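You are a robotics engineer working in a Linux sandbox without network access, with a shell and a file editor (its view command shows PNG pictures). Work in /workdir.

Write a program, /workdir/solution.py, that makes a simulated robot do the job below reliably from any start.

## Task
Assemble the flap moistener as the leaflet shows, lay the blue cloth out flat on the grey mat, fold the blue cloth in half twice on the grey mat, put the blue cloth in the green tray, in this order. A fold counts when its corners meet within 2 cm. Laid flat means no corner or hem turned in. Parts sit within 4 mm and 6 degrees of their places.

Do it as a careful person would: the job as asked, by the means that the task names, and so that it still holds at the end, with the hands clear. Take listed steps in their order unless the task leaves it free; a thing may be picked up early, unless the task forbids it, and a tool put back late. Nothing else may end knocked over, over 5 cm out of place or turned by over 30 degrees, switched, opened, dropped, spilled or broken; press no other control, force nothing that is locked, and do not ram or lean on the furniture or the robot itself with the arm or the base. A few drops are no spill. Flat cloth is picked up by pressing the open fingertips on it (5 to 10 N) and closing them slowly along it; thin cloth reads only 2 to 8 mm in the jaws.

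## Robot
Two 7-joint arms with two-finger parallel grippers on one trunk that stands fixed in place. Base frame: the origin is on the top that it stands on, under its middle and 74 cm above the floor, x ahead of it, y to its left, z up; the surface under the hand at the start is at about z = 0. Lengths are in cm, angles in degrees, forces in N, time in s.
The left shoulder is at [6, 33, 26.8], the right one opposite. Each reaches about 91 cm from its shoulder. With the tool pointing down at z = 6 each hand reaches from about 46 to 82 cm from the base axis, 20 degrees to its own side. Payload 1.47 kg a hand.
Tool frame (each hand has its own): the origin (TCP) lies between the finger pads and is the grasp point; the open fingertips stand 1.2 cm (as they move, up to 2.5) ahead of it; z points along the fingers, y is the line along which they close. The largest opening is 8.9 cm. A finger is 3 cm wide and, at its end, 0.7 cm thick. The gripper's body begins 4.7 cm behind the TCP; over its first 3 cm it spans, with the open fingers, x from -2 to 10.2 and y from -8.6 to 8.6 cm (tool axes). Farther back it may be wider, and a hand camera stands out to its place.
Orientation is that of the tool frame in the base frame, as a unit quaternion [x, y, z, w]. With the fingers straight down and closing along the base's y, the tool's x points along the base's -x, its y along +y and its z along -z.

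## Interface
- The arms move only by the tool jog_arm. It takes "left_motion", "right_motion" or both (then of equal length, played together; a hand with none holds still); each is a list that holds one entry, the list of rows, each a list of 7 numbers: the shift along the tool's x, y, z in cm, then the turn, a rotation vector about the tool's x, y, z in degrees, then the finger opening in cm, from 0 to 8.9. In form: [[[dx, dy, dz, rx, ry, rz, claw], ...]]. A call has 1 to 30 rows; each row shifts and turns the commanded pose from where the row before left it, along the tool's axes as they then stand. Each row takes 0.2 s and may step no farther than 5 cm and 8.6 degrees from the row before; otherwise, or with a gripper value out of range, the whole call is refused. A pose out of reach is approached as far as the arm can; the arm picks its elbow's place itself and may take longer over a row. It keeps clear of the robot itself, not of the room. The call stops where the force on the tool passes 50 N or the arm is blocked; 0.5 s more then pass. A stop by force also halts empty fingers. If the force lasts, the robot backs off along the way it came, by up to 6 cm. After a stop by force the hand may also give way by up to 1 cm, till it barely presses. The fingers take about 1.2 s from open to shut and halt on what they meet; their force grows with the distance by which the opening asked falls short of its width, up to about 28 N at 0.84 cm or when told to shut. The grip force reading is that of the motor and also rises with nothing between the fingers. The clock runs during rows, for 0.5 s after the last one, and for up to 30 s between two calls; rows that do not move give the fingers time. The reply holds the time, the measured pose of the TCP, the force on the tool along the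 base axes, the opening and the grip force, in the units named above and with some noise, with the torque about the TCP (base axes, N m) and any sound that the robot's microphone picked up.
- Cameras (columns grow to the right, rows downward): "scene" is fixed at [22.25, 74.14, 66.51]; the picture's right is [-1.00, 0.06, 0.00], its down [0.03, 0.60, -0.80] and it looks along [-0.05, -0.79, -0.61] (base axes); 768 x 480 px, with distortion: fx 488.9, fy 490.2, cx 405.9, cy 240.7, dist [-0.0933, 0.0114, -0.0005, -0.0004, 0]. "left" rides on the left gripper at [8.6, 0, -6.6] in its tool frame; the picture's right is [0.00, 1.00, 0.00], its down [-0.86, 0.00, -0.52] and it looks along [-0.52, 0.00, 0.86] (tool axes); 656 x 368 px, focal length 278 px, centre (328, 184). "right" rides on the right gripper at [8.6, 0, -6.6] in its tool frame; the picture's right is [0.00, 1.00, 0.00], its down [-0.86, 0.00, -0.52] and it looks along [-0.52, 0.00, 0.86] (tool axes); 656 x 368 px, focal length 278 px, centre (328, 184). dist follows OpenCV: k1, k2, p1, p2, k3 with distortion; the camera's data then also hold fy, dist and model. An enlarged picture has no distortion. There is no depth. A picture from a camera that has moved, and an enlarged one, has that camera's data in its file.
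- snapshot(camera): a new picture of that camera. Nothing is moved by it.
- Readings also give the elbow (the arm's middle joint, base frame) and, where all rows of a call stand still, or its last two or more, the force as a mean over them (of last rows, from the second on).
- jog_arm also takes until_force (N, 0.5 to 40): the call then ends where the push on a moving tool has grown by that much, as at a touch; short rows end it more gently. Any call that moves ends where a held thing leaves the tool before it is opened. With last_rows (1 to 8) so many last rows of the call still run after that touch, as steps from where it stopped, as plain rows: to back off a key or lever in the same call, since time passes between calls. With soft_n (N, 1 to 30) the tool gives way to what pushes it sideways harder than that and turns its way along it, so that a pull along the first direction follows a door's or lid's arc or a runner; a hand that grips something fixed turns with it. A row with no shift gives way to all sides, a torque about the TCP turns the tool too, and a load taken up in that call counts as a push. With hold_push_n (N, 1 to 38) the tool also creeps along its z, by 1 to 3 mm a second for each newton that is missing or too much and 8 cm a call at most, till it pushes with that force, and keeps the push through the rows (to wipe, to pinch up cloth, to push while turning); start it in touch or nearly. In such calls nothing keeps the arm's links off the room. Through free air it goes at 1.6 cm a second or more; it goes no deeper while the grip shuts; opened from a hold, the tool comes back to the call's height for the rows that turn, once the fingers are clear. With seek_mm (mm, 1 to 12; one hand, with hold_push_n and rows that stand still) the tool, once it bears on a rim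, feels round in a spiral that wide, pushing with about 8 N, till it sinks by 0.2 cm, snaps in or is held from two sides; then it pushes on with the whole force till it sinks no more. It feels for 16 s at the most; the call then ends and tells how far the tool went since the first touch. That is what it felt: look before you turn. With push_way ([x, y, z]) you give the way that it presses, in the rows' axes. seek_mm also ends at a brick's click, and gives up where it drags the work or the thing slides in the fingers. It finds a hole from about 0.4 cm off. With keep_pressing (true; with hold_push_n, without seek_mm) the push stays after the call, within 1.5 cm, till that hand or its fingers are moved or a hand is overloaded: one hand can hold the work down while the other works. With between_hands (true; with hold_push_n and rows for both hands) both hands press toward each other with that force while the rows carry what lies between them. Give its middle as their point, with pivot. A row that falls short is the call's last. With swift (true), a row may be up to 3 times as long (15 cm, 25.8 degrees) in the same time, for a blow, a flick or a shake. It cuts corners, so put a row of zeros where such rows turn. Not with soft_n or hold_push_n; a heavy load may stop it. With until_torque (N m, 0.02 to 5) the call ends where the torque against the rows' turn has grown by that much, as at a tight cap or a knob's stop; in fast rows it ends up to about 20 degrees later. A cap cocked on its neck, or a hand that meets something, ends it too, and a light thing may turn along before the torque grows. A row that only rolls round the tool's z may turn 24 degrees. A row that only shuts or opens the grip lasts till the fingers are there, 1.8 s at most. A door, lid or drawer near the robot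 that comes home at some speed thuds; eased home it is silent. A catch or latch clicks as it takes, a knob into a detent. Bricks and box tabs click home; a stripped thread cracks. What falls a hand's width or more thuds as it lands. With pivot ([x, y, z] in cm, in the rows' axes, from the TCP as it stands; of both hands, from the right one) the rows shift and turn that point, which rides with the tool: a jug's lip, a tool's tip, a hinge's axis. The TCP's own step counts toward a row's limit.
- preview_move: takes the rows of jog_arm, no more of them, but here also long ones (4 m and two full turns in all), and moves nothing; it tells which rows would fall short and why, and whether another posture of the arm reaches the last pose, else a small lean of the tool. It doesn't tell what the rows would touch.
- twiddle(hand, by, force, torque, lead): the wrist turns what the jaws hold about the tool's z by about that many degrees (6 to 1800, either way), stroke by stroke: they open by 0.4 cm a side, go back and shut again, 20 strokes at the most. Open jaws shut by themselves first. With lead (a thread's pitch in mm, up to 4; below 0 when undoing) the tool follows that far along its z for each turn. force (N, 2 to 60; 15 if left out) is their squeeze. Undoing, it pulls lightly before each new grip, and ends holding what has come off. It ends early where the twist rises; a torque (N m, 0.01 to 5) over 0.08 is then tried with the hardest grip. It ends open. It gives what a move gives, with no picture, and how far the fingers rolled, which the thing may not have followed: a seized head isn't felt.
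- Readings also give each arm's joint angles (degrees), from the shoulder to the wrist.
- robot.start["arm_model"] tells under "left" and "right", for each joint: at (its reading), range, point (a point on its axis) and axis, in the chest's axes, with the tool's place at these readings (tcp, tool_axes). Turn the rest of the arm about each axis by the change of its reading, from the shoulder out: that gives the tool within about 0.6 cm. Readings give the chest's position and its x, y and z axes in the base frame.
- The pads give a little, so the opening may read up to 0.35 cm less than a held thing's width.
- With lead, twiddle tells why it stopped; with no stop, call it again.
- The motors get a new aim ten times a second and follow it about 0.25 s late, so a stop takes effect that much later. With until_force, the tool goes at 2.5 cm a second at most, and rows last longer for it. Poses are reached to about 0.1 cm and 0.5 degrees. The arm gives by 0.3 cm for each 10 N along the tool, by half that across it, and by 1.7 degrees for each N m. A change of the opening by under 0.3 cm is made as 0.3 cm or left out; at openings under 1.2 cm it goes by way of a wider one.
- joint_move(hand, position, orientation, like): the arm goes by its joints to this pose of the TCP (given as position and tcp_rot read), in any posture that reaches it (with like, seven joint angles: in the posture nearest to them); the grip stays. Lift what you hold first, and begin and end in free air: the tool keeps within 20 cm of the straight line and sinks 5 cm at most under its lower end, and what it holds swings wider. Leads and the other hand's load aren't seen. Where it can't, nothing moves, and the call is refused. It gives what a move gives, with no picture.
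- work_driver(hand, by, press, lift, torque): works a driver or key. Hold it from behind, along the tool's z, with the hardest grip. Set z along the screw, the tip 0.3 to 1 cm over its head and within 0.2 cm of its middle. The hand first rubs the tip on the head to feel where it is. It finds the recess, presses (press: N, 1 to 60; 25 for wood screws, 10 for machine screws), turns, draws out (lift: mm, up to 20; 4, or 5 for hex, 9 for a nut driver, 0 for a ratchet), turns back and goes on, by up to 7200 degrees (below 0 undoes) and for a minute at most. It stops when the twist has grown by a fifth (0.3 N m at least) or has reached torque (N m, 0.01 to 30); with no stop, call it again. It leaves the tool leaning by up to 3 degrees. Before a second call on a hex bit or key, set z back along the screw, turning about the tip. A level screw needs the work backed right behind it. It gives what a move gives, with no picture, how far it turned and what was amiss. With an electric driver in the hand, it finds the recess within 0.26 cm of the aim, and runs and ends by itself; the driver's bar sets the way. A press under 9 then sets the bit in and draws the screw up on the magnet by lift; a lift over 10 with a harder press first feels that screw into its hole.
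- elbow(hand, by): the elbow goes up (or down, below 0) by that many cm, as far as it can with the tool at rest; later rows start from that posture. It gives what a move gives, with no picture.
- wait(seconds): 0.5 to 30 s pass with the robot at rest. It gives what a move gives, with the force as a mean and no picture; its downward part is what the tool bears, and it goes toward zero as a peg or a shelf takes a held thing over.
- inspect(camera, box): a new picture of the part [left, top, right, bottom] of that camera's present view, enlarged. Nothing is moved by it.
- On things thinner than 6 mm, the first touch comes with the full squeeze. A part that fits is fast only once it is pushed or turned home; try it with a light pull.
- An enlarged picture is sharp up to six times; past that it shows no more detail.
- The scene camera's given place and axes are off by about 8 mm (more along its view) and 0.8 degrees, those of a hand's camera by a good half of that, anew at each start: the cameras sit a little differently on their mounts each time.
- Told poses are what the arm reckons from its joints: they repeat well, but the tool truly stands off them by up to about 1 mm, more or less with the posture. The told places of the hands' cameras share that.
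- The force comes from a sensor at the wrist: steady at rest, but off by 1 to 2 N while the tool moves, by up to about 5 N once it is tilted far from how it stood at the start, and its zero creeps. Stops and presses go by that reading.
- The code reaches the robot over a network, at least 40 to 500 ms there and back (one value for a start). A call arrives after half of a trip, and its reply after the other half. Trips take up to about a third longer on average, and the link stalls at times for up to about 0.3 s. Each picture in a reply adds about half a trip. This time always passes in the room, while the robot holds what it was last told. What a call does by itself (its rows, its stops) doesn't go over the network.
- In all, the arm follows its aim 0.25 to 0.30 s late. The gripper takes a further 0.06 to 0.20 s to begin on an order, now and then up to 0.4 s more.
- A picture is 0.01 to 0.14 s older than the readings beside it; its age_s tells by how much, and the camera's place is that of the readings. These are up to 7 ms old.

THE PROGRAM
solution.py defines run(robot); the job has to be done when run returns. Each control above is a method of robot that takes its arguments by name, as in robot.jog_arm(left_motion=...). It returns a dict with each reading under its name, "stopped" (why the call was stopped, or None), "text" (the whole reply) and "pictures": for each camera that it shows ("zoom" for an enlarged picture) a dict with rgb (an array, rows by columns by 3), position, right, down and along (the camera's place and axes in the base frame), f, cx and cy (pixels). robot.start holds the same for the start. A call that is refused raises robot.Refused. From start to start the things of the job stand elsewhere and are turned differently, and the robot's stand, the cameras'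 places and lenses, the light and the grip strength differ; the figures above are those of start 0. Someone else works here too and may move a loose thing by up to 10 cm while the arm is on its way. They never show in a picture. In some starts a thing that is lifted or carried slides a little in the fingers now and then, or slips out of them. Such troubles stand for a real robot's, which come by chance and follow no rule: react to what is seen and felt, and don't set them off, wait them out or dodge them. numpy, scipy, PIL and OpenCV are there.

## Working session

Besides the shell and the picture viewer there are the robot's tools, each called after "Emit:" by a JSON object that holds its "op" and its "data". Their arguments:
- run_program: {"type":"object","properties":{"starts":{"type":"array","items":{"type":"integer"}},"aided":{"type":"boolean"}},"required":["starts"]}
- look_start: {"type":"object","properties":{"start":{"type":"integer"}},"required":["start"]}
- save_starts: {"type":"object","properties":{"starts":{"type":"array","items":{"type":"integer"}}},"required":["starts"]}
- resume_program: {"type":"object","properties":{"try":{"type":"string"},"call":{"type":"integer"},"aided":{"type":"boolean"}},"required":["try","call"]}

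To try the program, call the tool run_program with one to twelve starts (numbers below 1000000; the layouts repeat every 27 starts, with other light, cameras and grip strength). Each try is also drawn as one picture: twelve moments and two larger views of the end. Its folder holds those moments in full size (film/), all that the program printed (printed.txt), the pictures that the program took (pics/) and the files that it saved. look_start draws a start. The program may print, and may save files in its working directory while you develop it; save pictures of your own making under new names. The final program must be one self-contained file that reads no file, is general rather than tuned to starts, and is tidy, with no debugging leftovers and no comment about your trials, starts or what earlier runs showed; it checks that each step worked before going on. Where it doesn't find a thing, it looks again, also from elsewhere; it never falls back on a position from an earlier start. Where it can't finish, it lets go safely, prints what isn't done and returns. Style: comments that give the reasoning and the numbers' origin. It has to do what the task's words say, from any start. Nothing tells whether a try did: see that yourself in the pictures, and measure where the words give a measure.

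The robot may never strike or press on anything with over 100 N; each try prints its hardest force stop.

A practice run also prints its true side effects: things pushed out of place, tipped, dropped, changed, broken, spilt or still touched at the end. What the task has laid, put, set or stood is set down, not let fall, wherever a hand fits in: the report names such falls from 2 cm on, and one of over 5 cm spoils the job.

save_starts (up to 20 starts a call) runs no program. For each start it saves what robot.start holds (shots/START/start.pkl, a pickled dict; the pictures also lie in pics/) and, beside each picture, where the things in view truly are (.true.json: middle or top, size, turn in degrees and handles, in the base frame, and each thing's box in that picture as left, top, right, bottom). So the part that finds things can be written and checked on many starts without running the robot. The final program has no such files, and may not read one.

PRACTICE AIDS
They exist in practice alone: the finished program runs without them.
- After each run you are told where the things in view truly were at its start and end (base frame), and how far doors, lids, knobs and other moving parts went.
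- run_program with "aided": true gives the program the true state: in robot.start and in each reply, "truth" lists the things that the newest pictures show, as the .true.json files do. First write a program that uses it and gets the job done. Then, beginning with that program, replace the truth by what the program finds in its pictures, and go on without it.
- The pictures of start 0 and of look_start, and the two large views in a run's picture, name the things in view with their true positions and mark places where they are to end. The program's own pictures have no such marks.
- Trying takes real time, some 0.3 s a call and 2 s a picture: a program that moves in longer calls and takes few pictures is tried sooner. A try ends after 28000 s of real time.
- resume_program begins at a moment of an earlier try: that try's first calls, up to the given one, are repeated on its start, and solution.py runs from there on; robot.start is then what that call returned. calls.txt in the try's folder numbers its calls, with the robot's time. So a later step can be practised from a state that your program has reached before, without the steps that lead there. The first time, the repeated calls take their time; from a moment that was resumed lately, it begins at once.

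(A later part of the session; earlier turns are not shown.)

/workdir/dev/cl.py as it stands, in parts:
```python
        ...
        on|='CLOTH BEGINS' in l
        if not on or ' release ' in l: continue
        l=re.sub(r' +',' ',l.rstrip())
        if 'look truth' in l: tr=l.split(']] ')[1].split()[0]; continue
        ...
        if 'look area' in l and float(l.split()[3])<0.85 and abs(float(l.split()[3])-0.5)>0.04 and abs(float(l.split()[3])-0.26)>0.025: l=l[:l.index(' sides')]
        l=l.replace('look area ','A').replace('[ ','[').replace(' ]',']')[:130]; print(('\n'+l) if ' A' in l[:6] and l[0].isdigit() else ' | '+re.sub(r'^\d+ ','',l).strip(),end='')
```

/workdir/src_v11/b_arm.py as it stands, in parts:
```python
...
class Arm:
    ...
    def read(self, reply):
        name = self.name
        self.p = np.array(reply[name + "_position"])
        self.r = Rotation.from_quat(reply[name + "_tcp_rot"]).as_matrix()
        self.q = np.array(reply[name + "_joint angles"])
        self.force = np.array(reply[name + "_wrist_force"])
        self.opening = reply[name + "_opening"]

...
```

```bash
cd /workdir/dev; python3 - <<'EOF'
s=open('cl.py').read()
s=s.replace("        if not on or ' release ' in l: continue\n", "        if 'Traceback' in l or 'File \"solution' in l or '\", line ' in l: break\n        if not on or ' release ' in l or '## flat' in l or 'raise_elbow' in l: continue\n        l=re.sub(r'stopped in row \\d+ \\((\\w)\\w+ hand\\): the held thing left.*',r'\\1 slip',l); l=re.sub(r'cure \\[.*\\] cut (\\S+) (\\w)\\w+',r'c\\1\\2',l); l=re.sub(r'## folds (\\d) carried (\\d) ways \\S+( \\S+\\])? ',r'#\\1\\2 ',l); l=re.sub(r'left_behind (\\w)\\w+ z',r'lb\\1',l); l=l.replace('plan_next','pn').replace('take_up','tu'); l=re.sub(r' sides \\[.*?\\]',' sides',l)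 if 'look area' in l else l\n")
s=s.replace("l=l.replace('look area ','A')", "l=l.replace(' sides','').replace(' long ',' L').replace('look area ','A')")
open('cl.py','w').write(s)
EOF
python3 cl.py 096_start3 096_start6 096_start8 096_start12 096_start18 096_start22 096_start25 096_start4
```

```text
== 096_start3
 | CLOTH BEGINS 357.0
245 A0.22 L20 | p r 0.2 | trail
261 A0.64 L38 | p l 0.2 r 0.2 | stretch 32.9 | spread38FT
281 A0.40 L38 | p l 0.1 | trail
295 A0.44 L34 | p l 0.2 r 0.2 | stretch 38.4 | spread38FT
311 A0.46 L38 cut [0.8 -0.0 0.4 0.4] over 9.6 T0.47 | p l 0.2 r 0.3 | stretch 22.7 | spread28FT
328 A0.48 L39 cut [-0.7 2.2 0.5 0.4] over 3.5 T0.48 | p l 0.2 r 0.4 | stretch 21.5 | spread28FT
351 A0.51 L38 cut [0.3 0.2 3.6 1.3] over 5.7 T0.52 | p l 0.2 r 0.3 | stretch 26.0 | spread28FT
369 A0.51 L39 cut [3.1 0.1 -0.2 2.0] over 7.2 T0.53 | p l 0.3 r 0.4 | stretch 25.1 | spread28FT
387 A0.51 L38 cut [3. 0.2 -0.2 2.4] over 6.7 T0.53 | p r 0.2 | trail
399 A0.40 L35 | p l 0.6 r 0.7 | !the right arm cannot reach its aim
427 A0.37 L30 | p r 0.4 | trail
444 A0.32 L31 | p r 0.3 | trail
457 A0.34 L26 | p r 0.3 | trail
470 A0.36 L37 | p l 0.2 r 0.2 | stretch 37.7 | !the hands have no room to lay the cloth
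495 A0.31 L37 | p l 0.2 r 0.3 | !the right arm cannot reach its aim
530 A0.26 L37 cut [3.1 2.9 3.4 3.3] over 5.5 T0.31 | spread38FF | p r 0.3 | trail
548 A0.26 L19 cut [0.6 3.1 0.0 3.4] over 5.7 T0.26 | p r 0.2 | trail
563 A0.38 L26 | p l 0.2 | trail
574 A0.28 L26 cut [0.2 2.1 0.4 4.5] over -0.3 T0.28 | p l 0.2 | trail
589 A0.41 L28 | p r 0.8 | !r slip
604 A0.28 L26 cut [-0.1 2.6 4.7 6.5] over 1.5 T0.28 | p l 0.2 | trail
620 A0.26 L29 cut [2.9 1.4 0.6 1.3] over -0.3 T0.26 | p l 0.3 | trail
638 A0.45 L33 | p l 0.2 r 0.3 | stretch 31.3 | spread38FT
656 A0.47 L33 cut [-0.1 0.1 0.2 0.2] over 14.0 T0.48 | p l 0.3 r 0.3 | stretch 30.6 | spread28FT
682 A0.52 L35 cut [1.0 7.9 -0.1 -0.3] over 15.6 T0.53 | p l 0.3 r 0.2 | stretch 24.0 | spread28FT
705 A0.94 L39 cut [0.8 3.6 0.4 1.3] over 5.4 T0.93 | c0.9T | c3.7T
== 096_start6
 | CLOTH BEGINS 181.2
127 A0.22 L21 | p r 0.2 | trail
138 A0.35 L32 | p l 0.7 r 0.2 | stretch 29.0 | spread38FT
154 A0.50 L33 cut [0.9 0.1 1.2 -0.7] over 4.2 T0.5 | p l 0.2 r 0.2 | stretch 21.3 | spread28FT
183 A0.97 L39 cut [0.1 2. 0.5 1.4] over 5.8 T0.96 | c2.0T | c1.5T
197 A0.99 L41 cut [0.2 0.8 0.4 0.6] over 5.8 T0.98 | pn 1.1 | slide [28. 7.] -> [23. 11.] by 4
205 A1.00 L41 cut [0.2 0.6 0.6 0.4] over 0.3 T0.98 | pn 1.1 | slide [24. 11.] -> [23. 11.] by -1
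214 A1.01 L41 cut [0.2 0.5 0.6 0.3] over 0.2 T0.99 | pn 1.0 | p l 0.2 r 0.2 | halve bed [26. 5.] -44
231 A0.51 L32 cut [1.0 -0.0 -0.0 0.8] over -1.8 T0.5 | #10 misfit 0.7 D 1.2 (xy 1.1) 0.9 (xy 0.3) | pn -0.4 | slide [26. 5.] -> [26. 8.] by 44
238 A0.51 L32 cut [0.3 0.1 0.3 0.6] over 3.5 T0.51 | #10 misfit 0.5 D 1.2 (xy 1.1) 0.9 (xy 0.3) | pn 1.0 | p l 0.6 r 0.3 | !l slip
259 A0.51 L32 cut [0.5 0.2 0.1 1.1] over 3.3 T0.51 | #10 misfit 0.5 D 1.2 (xy 1.1) 1.5 (xy 0.5) | pn 1.0 | p l 0.2 r 0.2 | lbF [0.1 7.7 5.3 0.4] | tu 0.2 0.2 | !the left arm cannot reach its aim
283 A0.40 L29 | #20 misfit 17.1 D 28.5 xy 28.5 | p r 0.3 | trail
294 A0.42 L27 | p r 0.5 | trail
309 A0.40 L28 | p r 0.1 | trail
320 A0.44 L36 | p l 0.8 r 0.2 | stretch 32.9 | spread38FT
341 A0.52 L36 cut [-0.1 0.0 0.4 1.9] over 5.9 T0.52 | p l 0.2 r 0.2 | stretch 25.4 | spread28FT
369 A0.97 L40 cut [1.6 1.6 1.0 0.6] over 2.4 T0.95 | c1.6T | c1.6T | c1.1T
390 A0.98 L41 cut [0.9 1.1 0.7 0.5] over 2.6 T0.96 | c1.2T
400 A0.98 L41 cut [0.9 1.2 0.8 0.5] over 2.5 T0.96 | c1.2T
409 A0.98 L41 cut [0.9 1.1 0.9 0.5] over 2.7 T0.96 | pn 1.1 | slide [25. 9.] -> [23. 11.] by 2
417 A1.00 L41 cut [0.8 1.2 0.5 0.5] over 0.0 T0.97 | c1.2T
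427 A0.99 L41 cut [0.8 1.2 0.6 0.5] over 0.0 T0.97 | c1.3T
436 A0.99 L41 cut [0.8 1.2 0.5 0.5] over 0.1 T0.97 | p l 0.2 r 0.2 | stretch 22.5 | spread28TT
454 A0.98 L40 cut [2.1 0.9 1.3 0.7] over 2.9 T0.97 | c2.2T | c1.0T | c1.4T
475 A1.00 L40 cut [1.0 0.8 0.3 0.7] over 2.9 T0.98 | c1.0T
484 A0.99 L40 cut [0.9 0.8 0.4 0.7] over 3.0 T0.97 | pn 1.1 | slide [26. 9.] -> [23. 11.] by 1
492 A1.01 L40 cut [1.2 0.7 0.2 0.8] over -0.1 T0.99 | c1.2T
502 A1.01 L40 cut [1.1 0.8 0.2 0.9] over -0.0 T0.98 | pn 0.7 | p l 0.2 r 0.2 | halve bed [26. 5.] 135
525 A0.53 L32 cut [1.6 0.6 0.5 -0.0] over -0.6 T0.52 | #10 misfit 1.8 D 5.6 (xy 5.6) 1.7 (xy 1.1) | p l 0.1 r 0.3 | stretch 26.2 | spread28FT
545 A1.00 L40 cut [1.5 1.0 1.3 0.9] over 3.1 T0.97 | !the right arm has no free way to [12. 9. 9.]
553 A0.99 L40 cut [1.5 1.0 1.2 0.8] over 2.9 T0.97 | c1.5T | c1.0T | c1.3T | c0.9T
579 A1.01 L41 cut [0.9 0.6 0.3 0.7] over 3.1 T0.98 | c1.0T
591 A1.00 L41 cut [1.0 0.6 0.3 0.7] over 3.2 T0.98 | pn 1.1 | slide [27. 9.] -> [23. 11.] by 0
598 A1.02 L41 cut [1.0 0.4 0.4 0.9] over -0.0 T1.0 | pn 0.9 | p l 0.2 r 0.3 | halve bed [26. 5.] -44
617 A0.49 L32 cut [0.4 0.1 0.2 1.3] over -1.7 T0.49 | #10 misfit 2.1 D 3.0 (xy 2.5) 1.5 (xy 1.5) | spread28FF | p l 0.2 | trail
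630 A0.45 L35 | p l 0.5 r 0.1 | stretch 32.7 | spread38FT
656 A0.57 L36 | p l 0.3 r 0.2 | stretch 25.9 | spread28FT
675 A0.97 L39 cut [0.7 1.4 1.1 1.2] over 7.5 T0.94 | c1.5T | c1.1T | c1.2T
701 A0.98 L39 cut [0.7 0.5 0.5 0.7] over 7.9 T0.96 | pn 1.1 | slide [30. 7.] -> [23. 11.] by 3
710 A1.00 L40 cut [0.7 0.7 0.3 0.7] over 0.2 T0.97 | pn 0.7 | p l 0.2 r 0.2
== 096_start8
 | CLOTH BEGINS 246.2
167 A0.18 L21 | p l 0.2 | !the left arm cannot reach its aim
196 A0.57 L38 | p l 0.2 r 0.2 | stretch 35.6 | spread38FT
223 A0.44 L36 | p l 0.2 r 0.2 | !r slip
243 A0.45 L33 | p l 0.3 r 0.3 | stretch 32.7 | spread38FT
286 A0.54 L33 | p l 0.2 | trail
298 A0.58 L34 | p l 0.4 r 0.2 | stretch 32.9 | spread38FT
321 A0.63 L36 | p l 0.2 r 0.2 | stretch 26.7 | spread28FT
345 A0.94 L38 cut [2.6 0.5 1.1 0.6] over 24.8 T0.95 | spread28TF | p l 0.2 r 0.2 | stretch 25.2 | spread28TT
400 A0.95 L39 cut [3.3 0.5 0.7 0.6] over 27.5 T0.96 | c3.4T
413 A0.97 L40 cut [0.6 0.6 0.5 0.7] over 27.5 T0.97 | pn 0.6 | slide [31. 15.] -> [21. -13.] by 7
422 A1.00 L40 cut [0.4 0.7 0.6 0.6] over -0.3 T0.96 | pn -0.0 | p l 0.4 r 0.2 | halve bed [19. -12.] 44
438 A0.51 L33 cut [1.1 1.3 -0.0 -0.0] over -1.9 T0.51 | #10 misfit 1.3 D 2.9 (xy 2.7) 1.4 (xy 1.4) | pn -2.5 | slide [19. -12.] -> [30. -17.] by -2
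446 A0.51 L33 cut [1.0 1.0 -0.1 0.2] over 9.4 T0.51 | #10 misfit 1.0 D 3.0 (xy 2.8) 1.6 (xy 1.6) | pn 1.4 | p l 0.4 r 0.2 | lbF [0.1 1.2 7.2 0.2] | tu 0.2 0.2 | fold toward 135 lean [([33., -17.]), ([23., 24.])]
463 A0.27 L23 cut [1.0 0.5 1.4 0.1] over -2.7 T0.27 | #20 misfit 1.3 D 20.0 xy 20.0 | stroke K True
472 A0.27 L23 cut [1.0 0.5 1.4 0.1] over -2.5 T0.28 | #20 misfit 1.5 D 20.3 xy 20.3 | pn 1.9 | p r 0.6 | tu 0.4 | carry
488 A0.27 L22 cut [1.6 0.9 1.0 0.7] over 45.4 T0.27 | #21 misfit 1.9 D 19.0 xy 18.9 | p r 0.2 | trail
504 A0.28 L23 cut [0.3 2.3 1.2 1.4] over 3.5 T0.27 | p l 0.2 | trail
522 A0.27 L21 cut [0.5 0.5 1.0 0.9] over -1.3 T0.27 | p r 0.4 | trail
540 A0.44 L33 | p l 0.3 r 0.4 (6s) | stretch 29.0 | spread38FT
558 A0.36 L29 | p l 0.8 r 0.2 | stretch 26.8 | spread28FT
574 A0.58 L34 | spread28FF | spread28FF | p l 0.2 | trail
587 A0.60 L37 | p l 0.2 r 0.4 | stretch 33.2 | spread38FT
608 A0.44 L38 | p l 0.2 r 0.2 | stretch 19.9 | spread28FT
630 A0.91 L37 cut [0.3 1.6 1.0 3.7] over 25.6 T0.9 | p l 0.2 r 0.2 | !l slip
653 A0.44 L33 | p l 1.0 r 0.2 | !does not come taut
674 A0.34 L28 | p r 0.2 | trail
689 A0.34 L28 | p r 0.3 | trail
704 A0.49 L31 cut [0.6 2.8 4.0 4.8] over 13.1 T0.49 | p r 0.2 | trail
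720 A0.42 L27 | !the right arm cannot make way | ay() | ~~~~~~~~~~~~~~~~~~~~~~~~~~~~~~~~~~~~~~~~~~~~~~~~~~~~~~~~~~~~^^
== 096_start12
 | CLOTH BEGINS 215.1
129 A0.22 L20 | p l 0.2 | !the left arm cannot reach its aim
150 A0.59 L38 | p l 0.6 r 0.2 | stretch 35.4 | spread38FT
184 A0.46 L36 cut [0.2 0.9 -0.0 2.9] over 18.5 T0.46 | p l 0.3 r 0.2 | stretch 22.8 | spread28FT
205 A0.88 L39 cut [0.9 1.4 1.6 0.0] over 10.5 T0.87 | p l 0.2 r 0.2 | stretch 25.1 | spread28FT
224 A0.97 L39 cut [0.3 1.4 0.5 2.4] over 6.3 T0.96 | c1.4T | c2.4T
236 A0.98 L40 cut [0.4 1.1 0.5 0.8] over 6.4 T0.97 | c1.2T
245 A0.98 L40 cut [0.6 1.1 0.4 0.8] over 6.5 T0.97 | c1.2T
252 A0.98 L40 cut [0.5 1.1 0.5 0.8] over 6.5 T0.97 | pn 1.6 | !the left arm cannot reach its aim
267 A1.00 L41 cut [0.4 0.9 0.5 0.8] over 0.3 T0.98 | pn 0.3 | p l 0.2 r 0.2 | halve bed [24. -8.] 45
282 A0.50 L32 cut [1.9 1.0 0.0 -0.0] over -1.7 T0.48 | #10 misfit 0.7 D 6.1 (xy 6.1) 0.8 (xy 0.8) | pn -2.5 | slide [24. -8.] -> [31. -15.] by 1
290 A0.50 L32 cut [1.4 0.8 0.2 0.1] over 7.5 T0.5 | #10 misfit 0.6 D 6.0 (xy 6.0) 0.8 (xy 0.7) | pn 0.7 | p l 0.3 r 0.2 | lbF [0.4 0.1 5.4 5.9] | tu 0.2 0.2 | fold toward 138 lean [([32., -17.]), ([24., 23.])]
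307 A0.26 L21 cut [1.0 0.3 0.1 1.6] over -1.7 T0.27 | #20 misfit 1.3 D 7.5 xy 7.4 | stroke K True
316 A0.27 L20 cut [0.4 0.3 0.2 1.7] over -1.6 T0.27 | #20 misfit 1.4 D 8.1 xy 8.0 | pn 1.8 | p r 0.6 | tu 0.3 | carry
332 A0.25 L21 cut [1.5 0.7 0.4 0.5] over 45.8 T0.26 | #21 misfit 1.4 D 7.1 xy 7.1 | draw True
339 A0.27 L21 cut [1.8 1.1 0.1 1.8] over 44.3 T0.28 | #21 misfit 3.2 D 8.4 xy 8.4 | p r 0.3 | trail
355 A0.34 L30 | p r 0.2 | trail
368 A0.44 L34 | p l 0.2 r 0.2 | stretch 35.1 | spread38FT
384 A0.56 L36 | p l 0.2 r 0.2 | stretch 25.7 | spread28FT
400 A0.96 L39 cut [0.6 2.2 0.5 0.6] over 5.5 T0.95 | c2.3T
410 A0.96 L39 cut [0.7 1.7 0.5 0.5] over 5.5 T0.95 | c1.7T
417 A0.96 L39 cut [0.6 1.8 0.5 0.6] over 5.5 T0.95 | p l 0.2 r 0.2 | stretch 23.1 | spread28TT
433 A0.99 L40 cut [2.0 0.5 0.4 0.7] over 6.0 T0.99 | c2.1T
440 A1.00 L40 cut [0.4 0.5 0.4 0.7] over 5.9 T0.99 | pn 1.6 | slide [27. -11.] -> [21. -13.] by 1
454 A1.01 L40 cut [0.4 0.4 0.3 0.5] over -0.0 T0.99 | pn 0.3 | p l 0.2 r 0.2 | halve bed [24. -8.] 45
470 A0.51 L33 cut [1.4 0.6 -0.0 0.5] over -1.7 T0.51 | #10 misfit 1.1 D 2.1 (xy 2.0) 0.8 (xy 0.6) | pn -2.5 | slide [24. -8.] -> [31. -15.] by -0
478 A0.52 L33 cut [1.4 0.4 0.1 0.5] over 7.8 T0.52 | #10 misfit 1.1 D 2.1 (xy 2.0) 0.8 (xy 0.6) | pn 1.1 | p l 0.2 r 0.3 | lbF [0.6 6. 7.8 1.1] | tu 0.2 0.2 | fold toward 138 lean [([32., -17.]), ([16., 15.])]
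499 A0.26 L21 cut [0.7 0.3 0.9 1.4] over -1.2 T0.27 | #20 misfit 1.9 D 3.0 xy 3.0 | p r 0.1 | trail
520 A0.62 L39 | p l 0.2 r 0.2 | !the left arm cannot reach its aim
550 A0.45 L37 | p l 0.2 r 0.7 | stretch 33.8 | spread38FT
568 A0.52 L35 cut [0.9 1.3 2.8 0.5] over 7.2 T0.52 | p l 0.3 r 0.2 | stretch 21.9 | spread28FT
584 A0.94 L38 cut [1.6 0.8 1.6 0.6] over 8.4 T0.93 | c1.7T | c0.9T | c1.7T
605 A0.97 L39 cut [0.5 0.1 1.4 0.5] over 8.5 T0.96 | c1.4T
623 A0.68 L37 | spread28FF | p l 0.2 r 0.2 | stretch 25.8 | spread28FT
643 A0.99 L40 cut [0.9 0.6 0.3 0.6] over 6.5 T0.98 | c1.0T
651 A1.00 L40 cut [0.2 0.6 0.3 0.6] over 6.5 T0.98 | pn 1.6 | slide [29. -12.] -> [21. -13.] by 2
661 A1.01 L41 cut [0.3 0.5 0.4 0.6] over 0.4 T0.98 | pn 0.3 | slide [21. -14.] -> [21. -13.] by 2
669 A1.00 L40 cut [0.5 0.6 0.4 0.6] over 0.0 T0.98 | pn 0.3 | p l 0.2 r 0.2 | halve bed [24. -8.] 45
684 A0.51 L32 cut [0.4 1.0 0.0 -0.0] over -1.6 T0.5 | #10 misfit 0.6 D 0.3 (xy 0.3) 1.9 (xy 1.0) | pn -2.5 | slide [24. -8.] -> [31. -15.] by -0
692 A0.51 L32 cut [0.3 0.8 0.2 0.1] over 7.4 T0.5 | #10 misfit 0.7 D 0.3 (xy 0.3) 1.8 (xy 0.9) | pn 0.9 | p l 0.2 r 0.3 | lbF [0.8 5.9 7.4 1.] | tu 0.1 0.3 | fold toward 136 lean [([32., -17.]), ([23., 23.])]
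710 A0.25 L20 cut [0.6 0.2 0.1 0.7] over -2.1 T0.25 | #20 misfit 0.3 D 2.7 xy 2.3 | stroke K True
719 A0.25 L20 cut [0.6 0.2 0.2 0.6] over -2.0 T0.26 | #20 misfit 0.4 D 2.0 xy 1.6 | ~~~~~~~~~~~~~~~~~~~~~~~~~~^^
== 096_start18
 | CLOTH BEGINS 240.7
169 A0.21 L20 | p l 0.2 | trail
183 A0.75 L41 | p l 0.2 r 0.2 | stretch 32.5 | spread38FT
214 A0.43 L35 | p l 0.2 r 0.2 | !does not come taut
248 A0.43 L34 | p l 0.2 r 0.3 | stretch 31.5 | spread38FT
268 A0.46 L36 cut [0.5 3.7 3.5 -0.7] over 18.4 T0.47 | p r 0.2 | trail
284 A0.50 L32 cut [5.0 1.0 0.2 -0.1] over 0.1 T0.5 | p l 0.3 r 0.2 | stretch 30.9 | spread38FT
302 A0.48 L33 cut [1.3 5.7 128.3 2.7] over 150.6 T0.49 | spread28FF | p r 0.2 | !stopped in row 23 (left hand): the force on the tool passed its limit at 52 N (the readings are from after the stop) (hand on
332 A0.22 L18 | p r 0.2 | trail
353 A0.44 L32 | p l 0.3 r 0.2 | stretch 31.7 | spread38FT
385 A0.59 L36 | p l 0.2 r 0.2 | stretch 24.2 | spread28FT
406 A0.92 L39 cut [1.7 0.3 2.8 0.6] over 26.1 T0.92 | !the right arm has no free way to [19. 12. 9.]
412 A0.92 L39 cut [1.7 0.3 2.8 0.6] over 26.1 T0.92 | c1.7T | c2.9T
425 A0.95 L39 cut [1.6 0.2 2.7 0.4] over 29.9 T0.96 | c1.7T | c2.7F
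432 A0.94 L39 cut [1.7 0.2 2.7 0.4] over 29.9 T0.95 | spread28TF | p l 0.2 r 0.2 | stretch 23.8 | spread28TT
449 A0.94 L39 cut [0.5 3.1 1.3 1.9] over 24.8 T0.94 | c3.1T | c1.4T | !the right arm has no free way to [30. 27. 9.]
473 A0.97 L40 cut [0.4 1.4 1.3 1.9] over 22.6 T0.96 | c1.4T | c1.3T | c2.0T (3s)
502 A0.98 L40 cut [0.3 0.0 0.9 0.2] over 22.5 T0.98 | pn 1.0 | slide [31. 10.] -> [21. -13.] by 1
511 A1.01 L40 cut [0.5 0.2 1.1 0.1] over -0.3 T0.98 | c1.1T
518 A1.01 L40 cut [0.5 0.2 1.0 0.1] over -0.4 T0.98 | pn 0.0 | p l 0.2 r 0.2 | halve bed [19. -12.] 45
533 A0.51 L32 cut [0.9 0.6 0.2 0.2] over -2.7 T0.51 | #10 misfit 0.8 D 0.8 (xy 0.4) 0.9 (xy 0.6) | pn -2.5 | slide [19. -12.] -> [28. -17.] by 2
541 A0.51 L32 cut [0.7 0.6 0.3 0.2] over 7.2 T0.5 | #10 misfit 0.4 D 1.0 (xy 0.4) 0.9 (xy 0.6) | pn 0.5 | p l 0.2 r 0.2 | lbF [1. 8.4 6.4 0.1] | tu 0.2 0.2 | fold toward 136 lean [([31., -29.]), ([18., -1.])]
558 A0.24 L20 cut [1.5 0.5 0.3 0.2] over -5.6 T0.25 | #20 misfit 3.3 D 2.8 xy 2.8 | p r 0.3 | trail
572 A0.33 L29 | p r 0.2 | trail
589 A0.38 L29 | p l 0.2 | trail
605 A0.38 L30 | p l 0.2 | trail
619 A0.34 L28 | p l 0.1 | !l slip
636 A0.33 L27 | p l 0.2 | trail
651 A0.33 L29 | p r 0.2 | trail
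667 A0.36 L38 | p l 0.3 r 0.1 | !r slip
697 A0.41 L31 | spread38FF | p l 0.2 | trail
710 A0.41 L38 | p l 0.1 r 0.2 | out(outline, loose) | ~~~~~~~~~~~~~^^^^^^^^^^^^^^^^
== 096_start22
 | CLOTH BEGINS 302.6
170 A0.23 L21 | p r 0.3 | trail
192 A0.57 L38 | p l 0.3 r 0.2 | stretch 36.0 | spread38FT
217 A0.43 L36 | p l 0.6 r 0.2 | stretch 23.1 | spread28FT
245 A0.97 L39 cut [0.4 1.0 0.0 1.6] over 25.2 T0.96 | c1.0T | c1.6T (5s)
262 A0.97 L39 cut [0.3 1.1 -0.0 2.1] over 23.3 T0.97 | c1.1T | c2.2T
280 A0.98 L40 cut [0.3 0.6 0.0 0.7] over 23.2 T0.98 | pn 1.1 | slide [34. 7.] -> [21. -13.] by 4
289 A1.00 L41 cut [0.5 0.6 -0. 0.8] over -0.1 T0.99 | pn 0.1 | p l 0.2 r 0.2 | halve bed [19. -12.] 45
305 A0.50 L32 cut [0.7 0.5 -0.0 1.4] over -2.8 T0.5 | #10 misfit 0.4 D 2.4 (xy 2.4) 0.4 (xy 0.3) | pn -2.5 | slide [19. -12.] -> [21. -13.] by 90
313 A0.51 L32 cut [1.1 0.7 0.6 0.2] over -0.1 T0.5 | #10 misfit 0.4 D 2.3 (xy 2.3) 0.4 (xy 0.3) | pn -2.5 | slide [21. -13.] -> [21. -13.] by 1
323 A0.51 L32 cut [1.1 0.7 0.5 0.1] over -0.4 T0.49 | #10 misfit 0.4 D 2.4 (xy 2.4) 0.5 (xy 0.3) | pn 0.6 | p l 0.3 r 0.6 | lbF [0.1 0.1 5.2 7.4] | tu 0.1 0.5 | fold toward -136 lean [([12., -18.]), ([4., 40.])]
341 A0.26 L21 cut [0.7 1.1 0.7 0.5] over -3.9 T0.27 | #20 misfit 0.5 D 3.4 xy 3.0 | stroke K False | pn 1.9 | p r 0.4 | tu 0.4 | carry
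360 A0.26 L21 cut [0.8 1.2 0.1 0.4] over 47.6 T0.26 | #21 misfit 0.7 D 2.6 xy 2.6 | draw True
367 A0.25 L21 cut [0.4 1.4 0.0 0.3] over 48.7 T0.26 | #21 misfit 1.2 D 2.5 xy 2.4 | slide [60. -52.] -> [61. -50.] by 0
376 A0.26 L21 cut [0.6 1.6 0.3 0.5] over 47.7 T0.27 | #21 misfit 2.1 D 3.8 xy 3.7 | p r 0.1 | trail
391 A0.34 L30 | p r 0.2 | trail
406 A0.41 L33 | p l 0.2 r 0.2 | stretch 36.0 | spread38FT
422 A0.56 L38 | p l 0.3 r 0.2 | stretch 24.2 | spread28FT
450 A0.96 L40 cut [0.8 0.8 0.3 0.4] over 24.8 T0.96 | c0.8T | c0.8T
465 A0.97 L40 cut [0.6 0.3 0.1 0.4] over 24.9 T0.98 | pn 1.1 | slide [33. 11.] -> [21. -13.] by -1
472 A1.00 L41 cut [0.6 0.4 0.2 0.3] over -0.1 T0.97 | pn 0.2 | p l 0.4 r 0.3 | halve bed [19. -12.] 45
487 A0.50 L32 cut [1.2 1.2 1.4 0.1] over -2.0 T0.49 | #10 misfit 1.5 D 2.1 (xy 2.0) 2.5 (xy 2.5) | pn -2.5 | slide [19. -12.] -> [21. -13.] by 90
495 A0.50 L32 cut [0.4 1.3 1.0 1.4] over -0.3 T0.5 | #10 misfit 1.0 D 2.2 (xy 2.1) 2.6 (xy 2.6) | pn -2.5 | slide [21. -13.] -> [21. -13.] by 4
504 A0.51 L33 cut [0.4 1.2 1.0 1.4] over -0.3 T0.5 | #10 misfit 1.1 D 2.1 (xy 2.0) 2.6 (xy 2.6) | pn -0.2 | p l 0.3 r 0.3 | lbF [0.1 0.7 6. 1.1] | tu 0.2 0.2 | !the left arm cannot reach its aim
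539 A0.47 L30 cut [0.3 1.6 2.0 0.5] over -0.8 T0.48 | #20 misfit 15.0 D 28.9 xy 28.9 | spread28FF | p r 0.3 | trail
555 A0.31 L28 | p r 0.2 | trail
570 A0.41 L32 | p l 0.2 r 0.2 | stretch 31.0 | spread38FT
591 A0.61 L36 | p l 0.2 r 0.2 | stretch 21.9 | spread28FT
615 A0.73 L36 | p l 0.2 r 0.2 | stretch 22.6 | spread28FT
639 A0.97 L40 cut [0.4 1.6 0.9 3.1] over 21.6 T0.96 | c1.6T | c0.9T | c3.1T (5s)
661 A0.99 L40 cut [0.3 0.5 0.4 1.0] over 21.5 T0.98 | c1.0T
672 A0.99 L41 cut [0.3 0.4 0.4 0.8] over 21.6 T0.98 | pn 1.1 | slide [31. 8.] -> [21. -13.] by 1
679 A1.01 L41 cut [0.4 0.5 0.5 0.8] over -0.1 T0.98 | pn 0.3 | p l 0.8 r 0.2 | halve bed [19. -12.] 45
694 A0.47 L32 cut [1.2 1.1 0.2 0.1] over -2.5 T0.47 | #10 misfit 2.4 D 1.2 (xy 0.9) 4.0 (xy 3.9) | spread28FF | p l 0.2 | trail
705 A0.52 L35 cut [79.2 13.4 1.0 3.1] over 79.8 T0.52 | p l 0.2 r 0.3
== 096_start25
 | CLOTH BEGINS 186.1
132 A0.23 L23 | p l 0.3 | trail
150 A0.49 L30 cut [0.2 0.2 2.6 0.6] over 2.7 T0.49 | p l 0.2 | trail
163 A0.42 L38 | p l 0.2 r 0.2 | stretch 34.3 | spread38FT
190 A0.41 L38 | p l 0.7 r 0.2 | stretch 23.7 | spread28FT
208 A0.84 L37 | p l 0.2 r 0.2 | !does not come taut
241 A0.56 L37 | spread38FF | p r 0.2 | trail
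260 A0.34 L35 | p l 0.2 r 0.3 (6s) | stretch 32.3 | spread38FT
283 A0.63 L38 | p l 0.2 r 0.2 | !does not come taut
315 A0.21 L22 | p r 0.4 | !the right arm cannot reach its aim
345 A0.37 L31 | !the right arm has no free way to [22. 17. 11.]
353 A0.37 L31 | p l 0.2 | trail
371 A0.31 L31 | p r 0.3 | trail
385 A0.35 L32 | p l 0.3 r 0.3 | stretch 33.1 | spread38FT
401 A0.51 L34 cut [0.3 1.1 1.6 -0.0] over 7.5 T0.51 | p l 0.3 r 0.2 | !l slip
422 A0.52 L34 cut [0.2 0.8 1.9 0.7] over 7.9 T0.53 | p l 0.1 r 0.2 | !does not come taut
459 A0.15 L18 | p r 0.4 | trail
473 A0.40 L30 | p r 0.3 | trail
486 A0.41 L27 | p l 0.8 | trail
507 A0.39 L33 | spread38FF | p r 0.4 | trail
522 A0.44 L31 | p l 0.3 r 0.3 | stretch 34.9 | spread38FT
539 A0.54 L38 | p l 0.3 r 0.2 | stretch 25.0 | spread28FT
557 A0.89 L38 cut [0.6 0.4 1.5 0.5] over 6.4 T0.87 | p l 0.2 r 0.2 | stretch 25.4 | spread28FT
579 A0.97 L40 cut [1.4 1.1 1.8 1.5] over 3.2 T0.95 | c1.5T | c1.1T | c1.8T | c1.5T
604 A0.99 L40 cut [0.5 0.8 0.3 0.8] over 3.4 T0.97 | pn 1.4 | slide [26. -13.] -> [21. -13.] by 0
612 A1.02 L40 cut [0.6 0.6 0.3 0.8] over -0.1 T0.98 | pn 0.3 | p l 0.2 r 0.2 | halve bed [19. -12.] 44
627 A0.51 L32 cut [1.2 1.2 0.1 -0.2] over -2.5 T0.5 | #10 misfit 0.7 D 2.2 (xy 2.2) 0.8 (xy 0.8) | pn -2.5 | slide [19. -12.] -> [31. -15.] by 2
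635 A0.51 L32 cut [0.8 0.9 0.3 0.3] over 7.1 T0.5 | #10 misfit 0.4 D 2.4 (xy 2.4) 0.7 (xy 0.7) | pn 0.9 | p l 0.7 r 0.3 | lbF [5.5 0.1 0.9 0.8] | tu 0.1 0.2 | !stopped in row 7 (left hand): the arm was blocked (forearm on something outside); the commanded pose is now the measured one
664 A0.37 L30 | #20 misfit 11.5 D 18.4 xy 18.4 | p r 0.2 | trail
681 A0.61 L40 | p l 0.2 r 0.1 | stretch 37.5 | spread38FT
701 A0.43 L39 | p l 0.0 r 0.4 | !l slip
== 096_start4
 | CLOTH BEGINS 184.4
122 A0.20 L19 | p l 0.2 | trail
135 A0.39 L29 | p l 0.2 | trail
146 A0.45 L37 | p l 0.2 r 0.2 | !does not come taut
167 A0.47 L39 cut [6.3 4.8 7.3 5.7] over 4.1 T0.47 | p l 0.3 r 0.2 | stretch 35.3 | spread38FT
188 A0.50 L38 cut [0.2 6.0 0.1 0.6] over 18.9 T0.52 | p l 0.2 r 0.2 | stretch 25.0 | spread28FT
206 A0.94 L40 cut [0.4 1.6 -0.1 0.3] over 16.0 T0.94 | p l 0.2 r 0.1 | stretch 25.8 | spread28TT
228 A0.97 L40 cut [2.2 1.8 0.1 0.3] over 15.2 T0.97 | c2.2T | c1.8T
243 A0.98 L41 cut [0.1 0.2 0.0 0.2] over 15.2 T0.98 | pn 1.3 | slide [41. 25.] -> [25. 16.] by 1
255 A1.01 L41 cut [0.1 0.4 0.2 0.5] over -0.1 T0.98 | pn 1.1 | p l 0.2 r 0.2 | halve bed [31. 20.] 0
270 A0.51 L32 cut [0.4 0.5 0.1 0.0] over -1.8 T0.5 | #10 misfit 0.5 D 1.9 (xy 1.1) 1.2 (xy 0.3) | pn 0.7 | p l 0.6 r 0.3 | lbF [0.1 5.4 7.7 1.6] | tu 0.4 0.3 | fold toward -90 lean [([33., 4.]), ([5., -40.])]
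290 A0.26 L21 cut [0.2 0.7 0.6 0.0] over -1.5 T0.26 | #20 misfit 1.2 D 2.5 xy 2.4 | stroke K True
297 A0.26 L21 cut [0.1 0.7 0.5 0.1] over -1.5 T0.26 | #20 misfit 1.0 D 2.5 xy 2.5 | pn 1.4 | p r 0.4 | tu 0.4 | carry
313 A0.24 L20 cut [0.4 -0.0 0.3 0.8] over 44.8 T0.25 | #21 misfit 1.6 D 2.1 xy 2.1 | draw True
322 A0.26 L22 cut [1.2 0.3 -0.0 1.3] over 44.9 T0.26 | #21 misfit 1.6 D 2.6 xy 2.6 | slide [28. -36.] -> [28. -39.] by 0
334 A0.25 L21 cut [0.1 0.2 0.0 0.7] over 46.1 T0.25 | #21 misfit 0.8 D 2.0 xy 1.9 | PRINT Done.
```

```bash
cd /workdir; wc -l src/*.py; ls runs | tail -15
```

```text
   139 src/a_head.py
   223 src/b_arm.py
   397 src/c_robot.py
   143 src/d_camera.py
   205 src/e_room.py
   169 src/f_cloth_see.py
   158 src/g_pair.py
   352 src/h_parts.py
   488 src/i_assemble.py
   587 src/j_cloth.py
   368 src/k_fold.py
    43 src/m_run.py
  3272 total
093_start17
094_start17
095_start17
096_start12
096_start13
096_start18
096_start2
096_start20
096_start22
096_start25
096_start26
096_start3
096_start4
096_start6
096_start8
```

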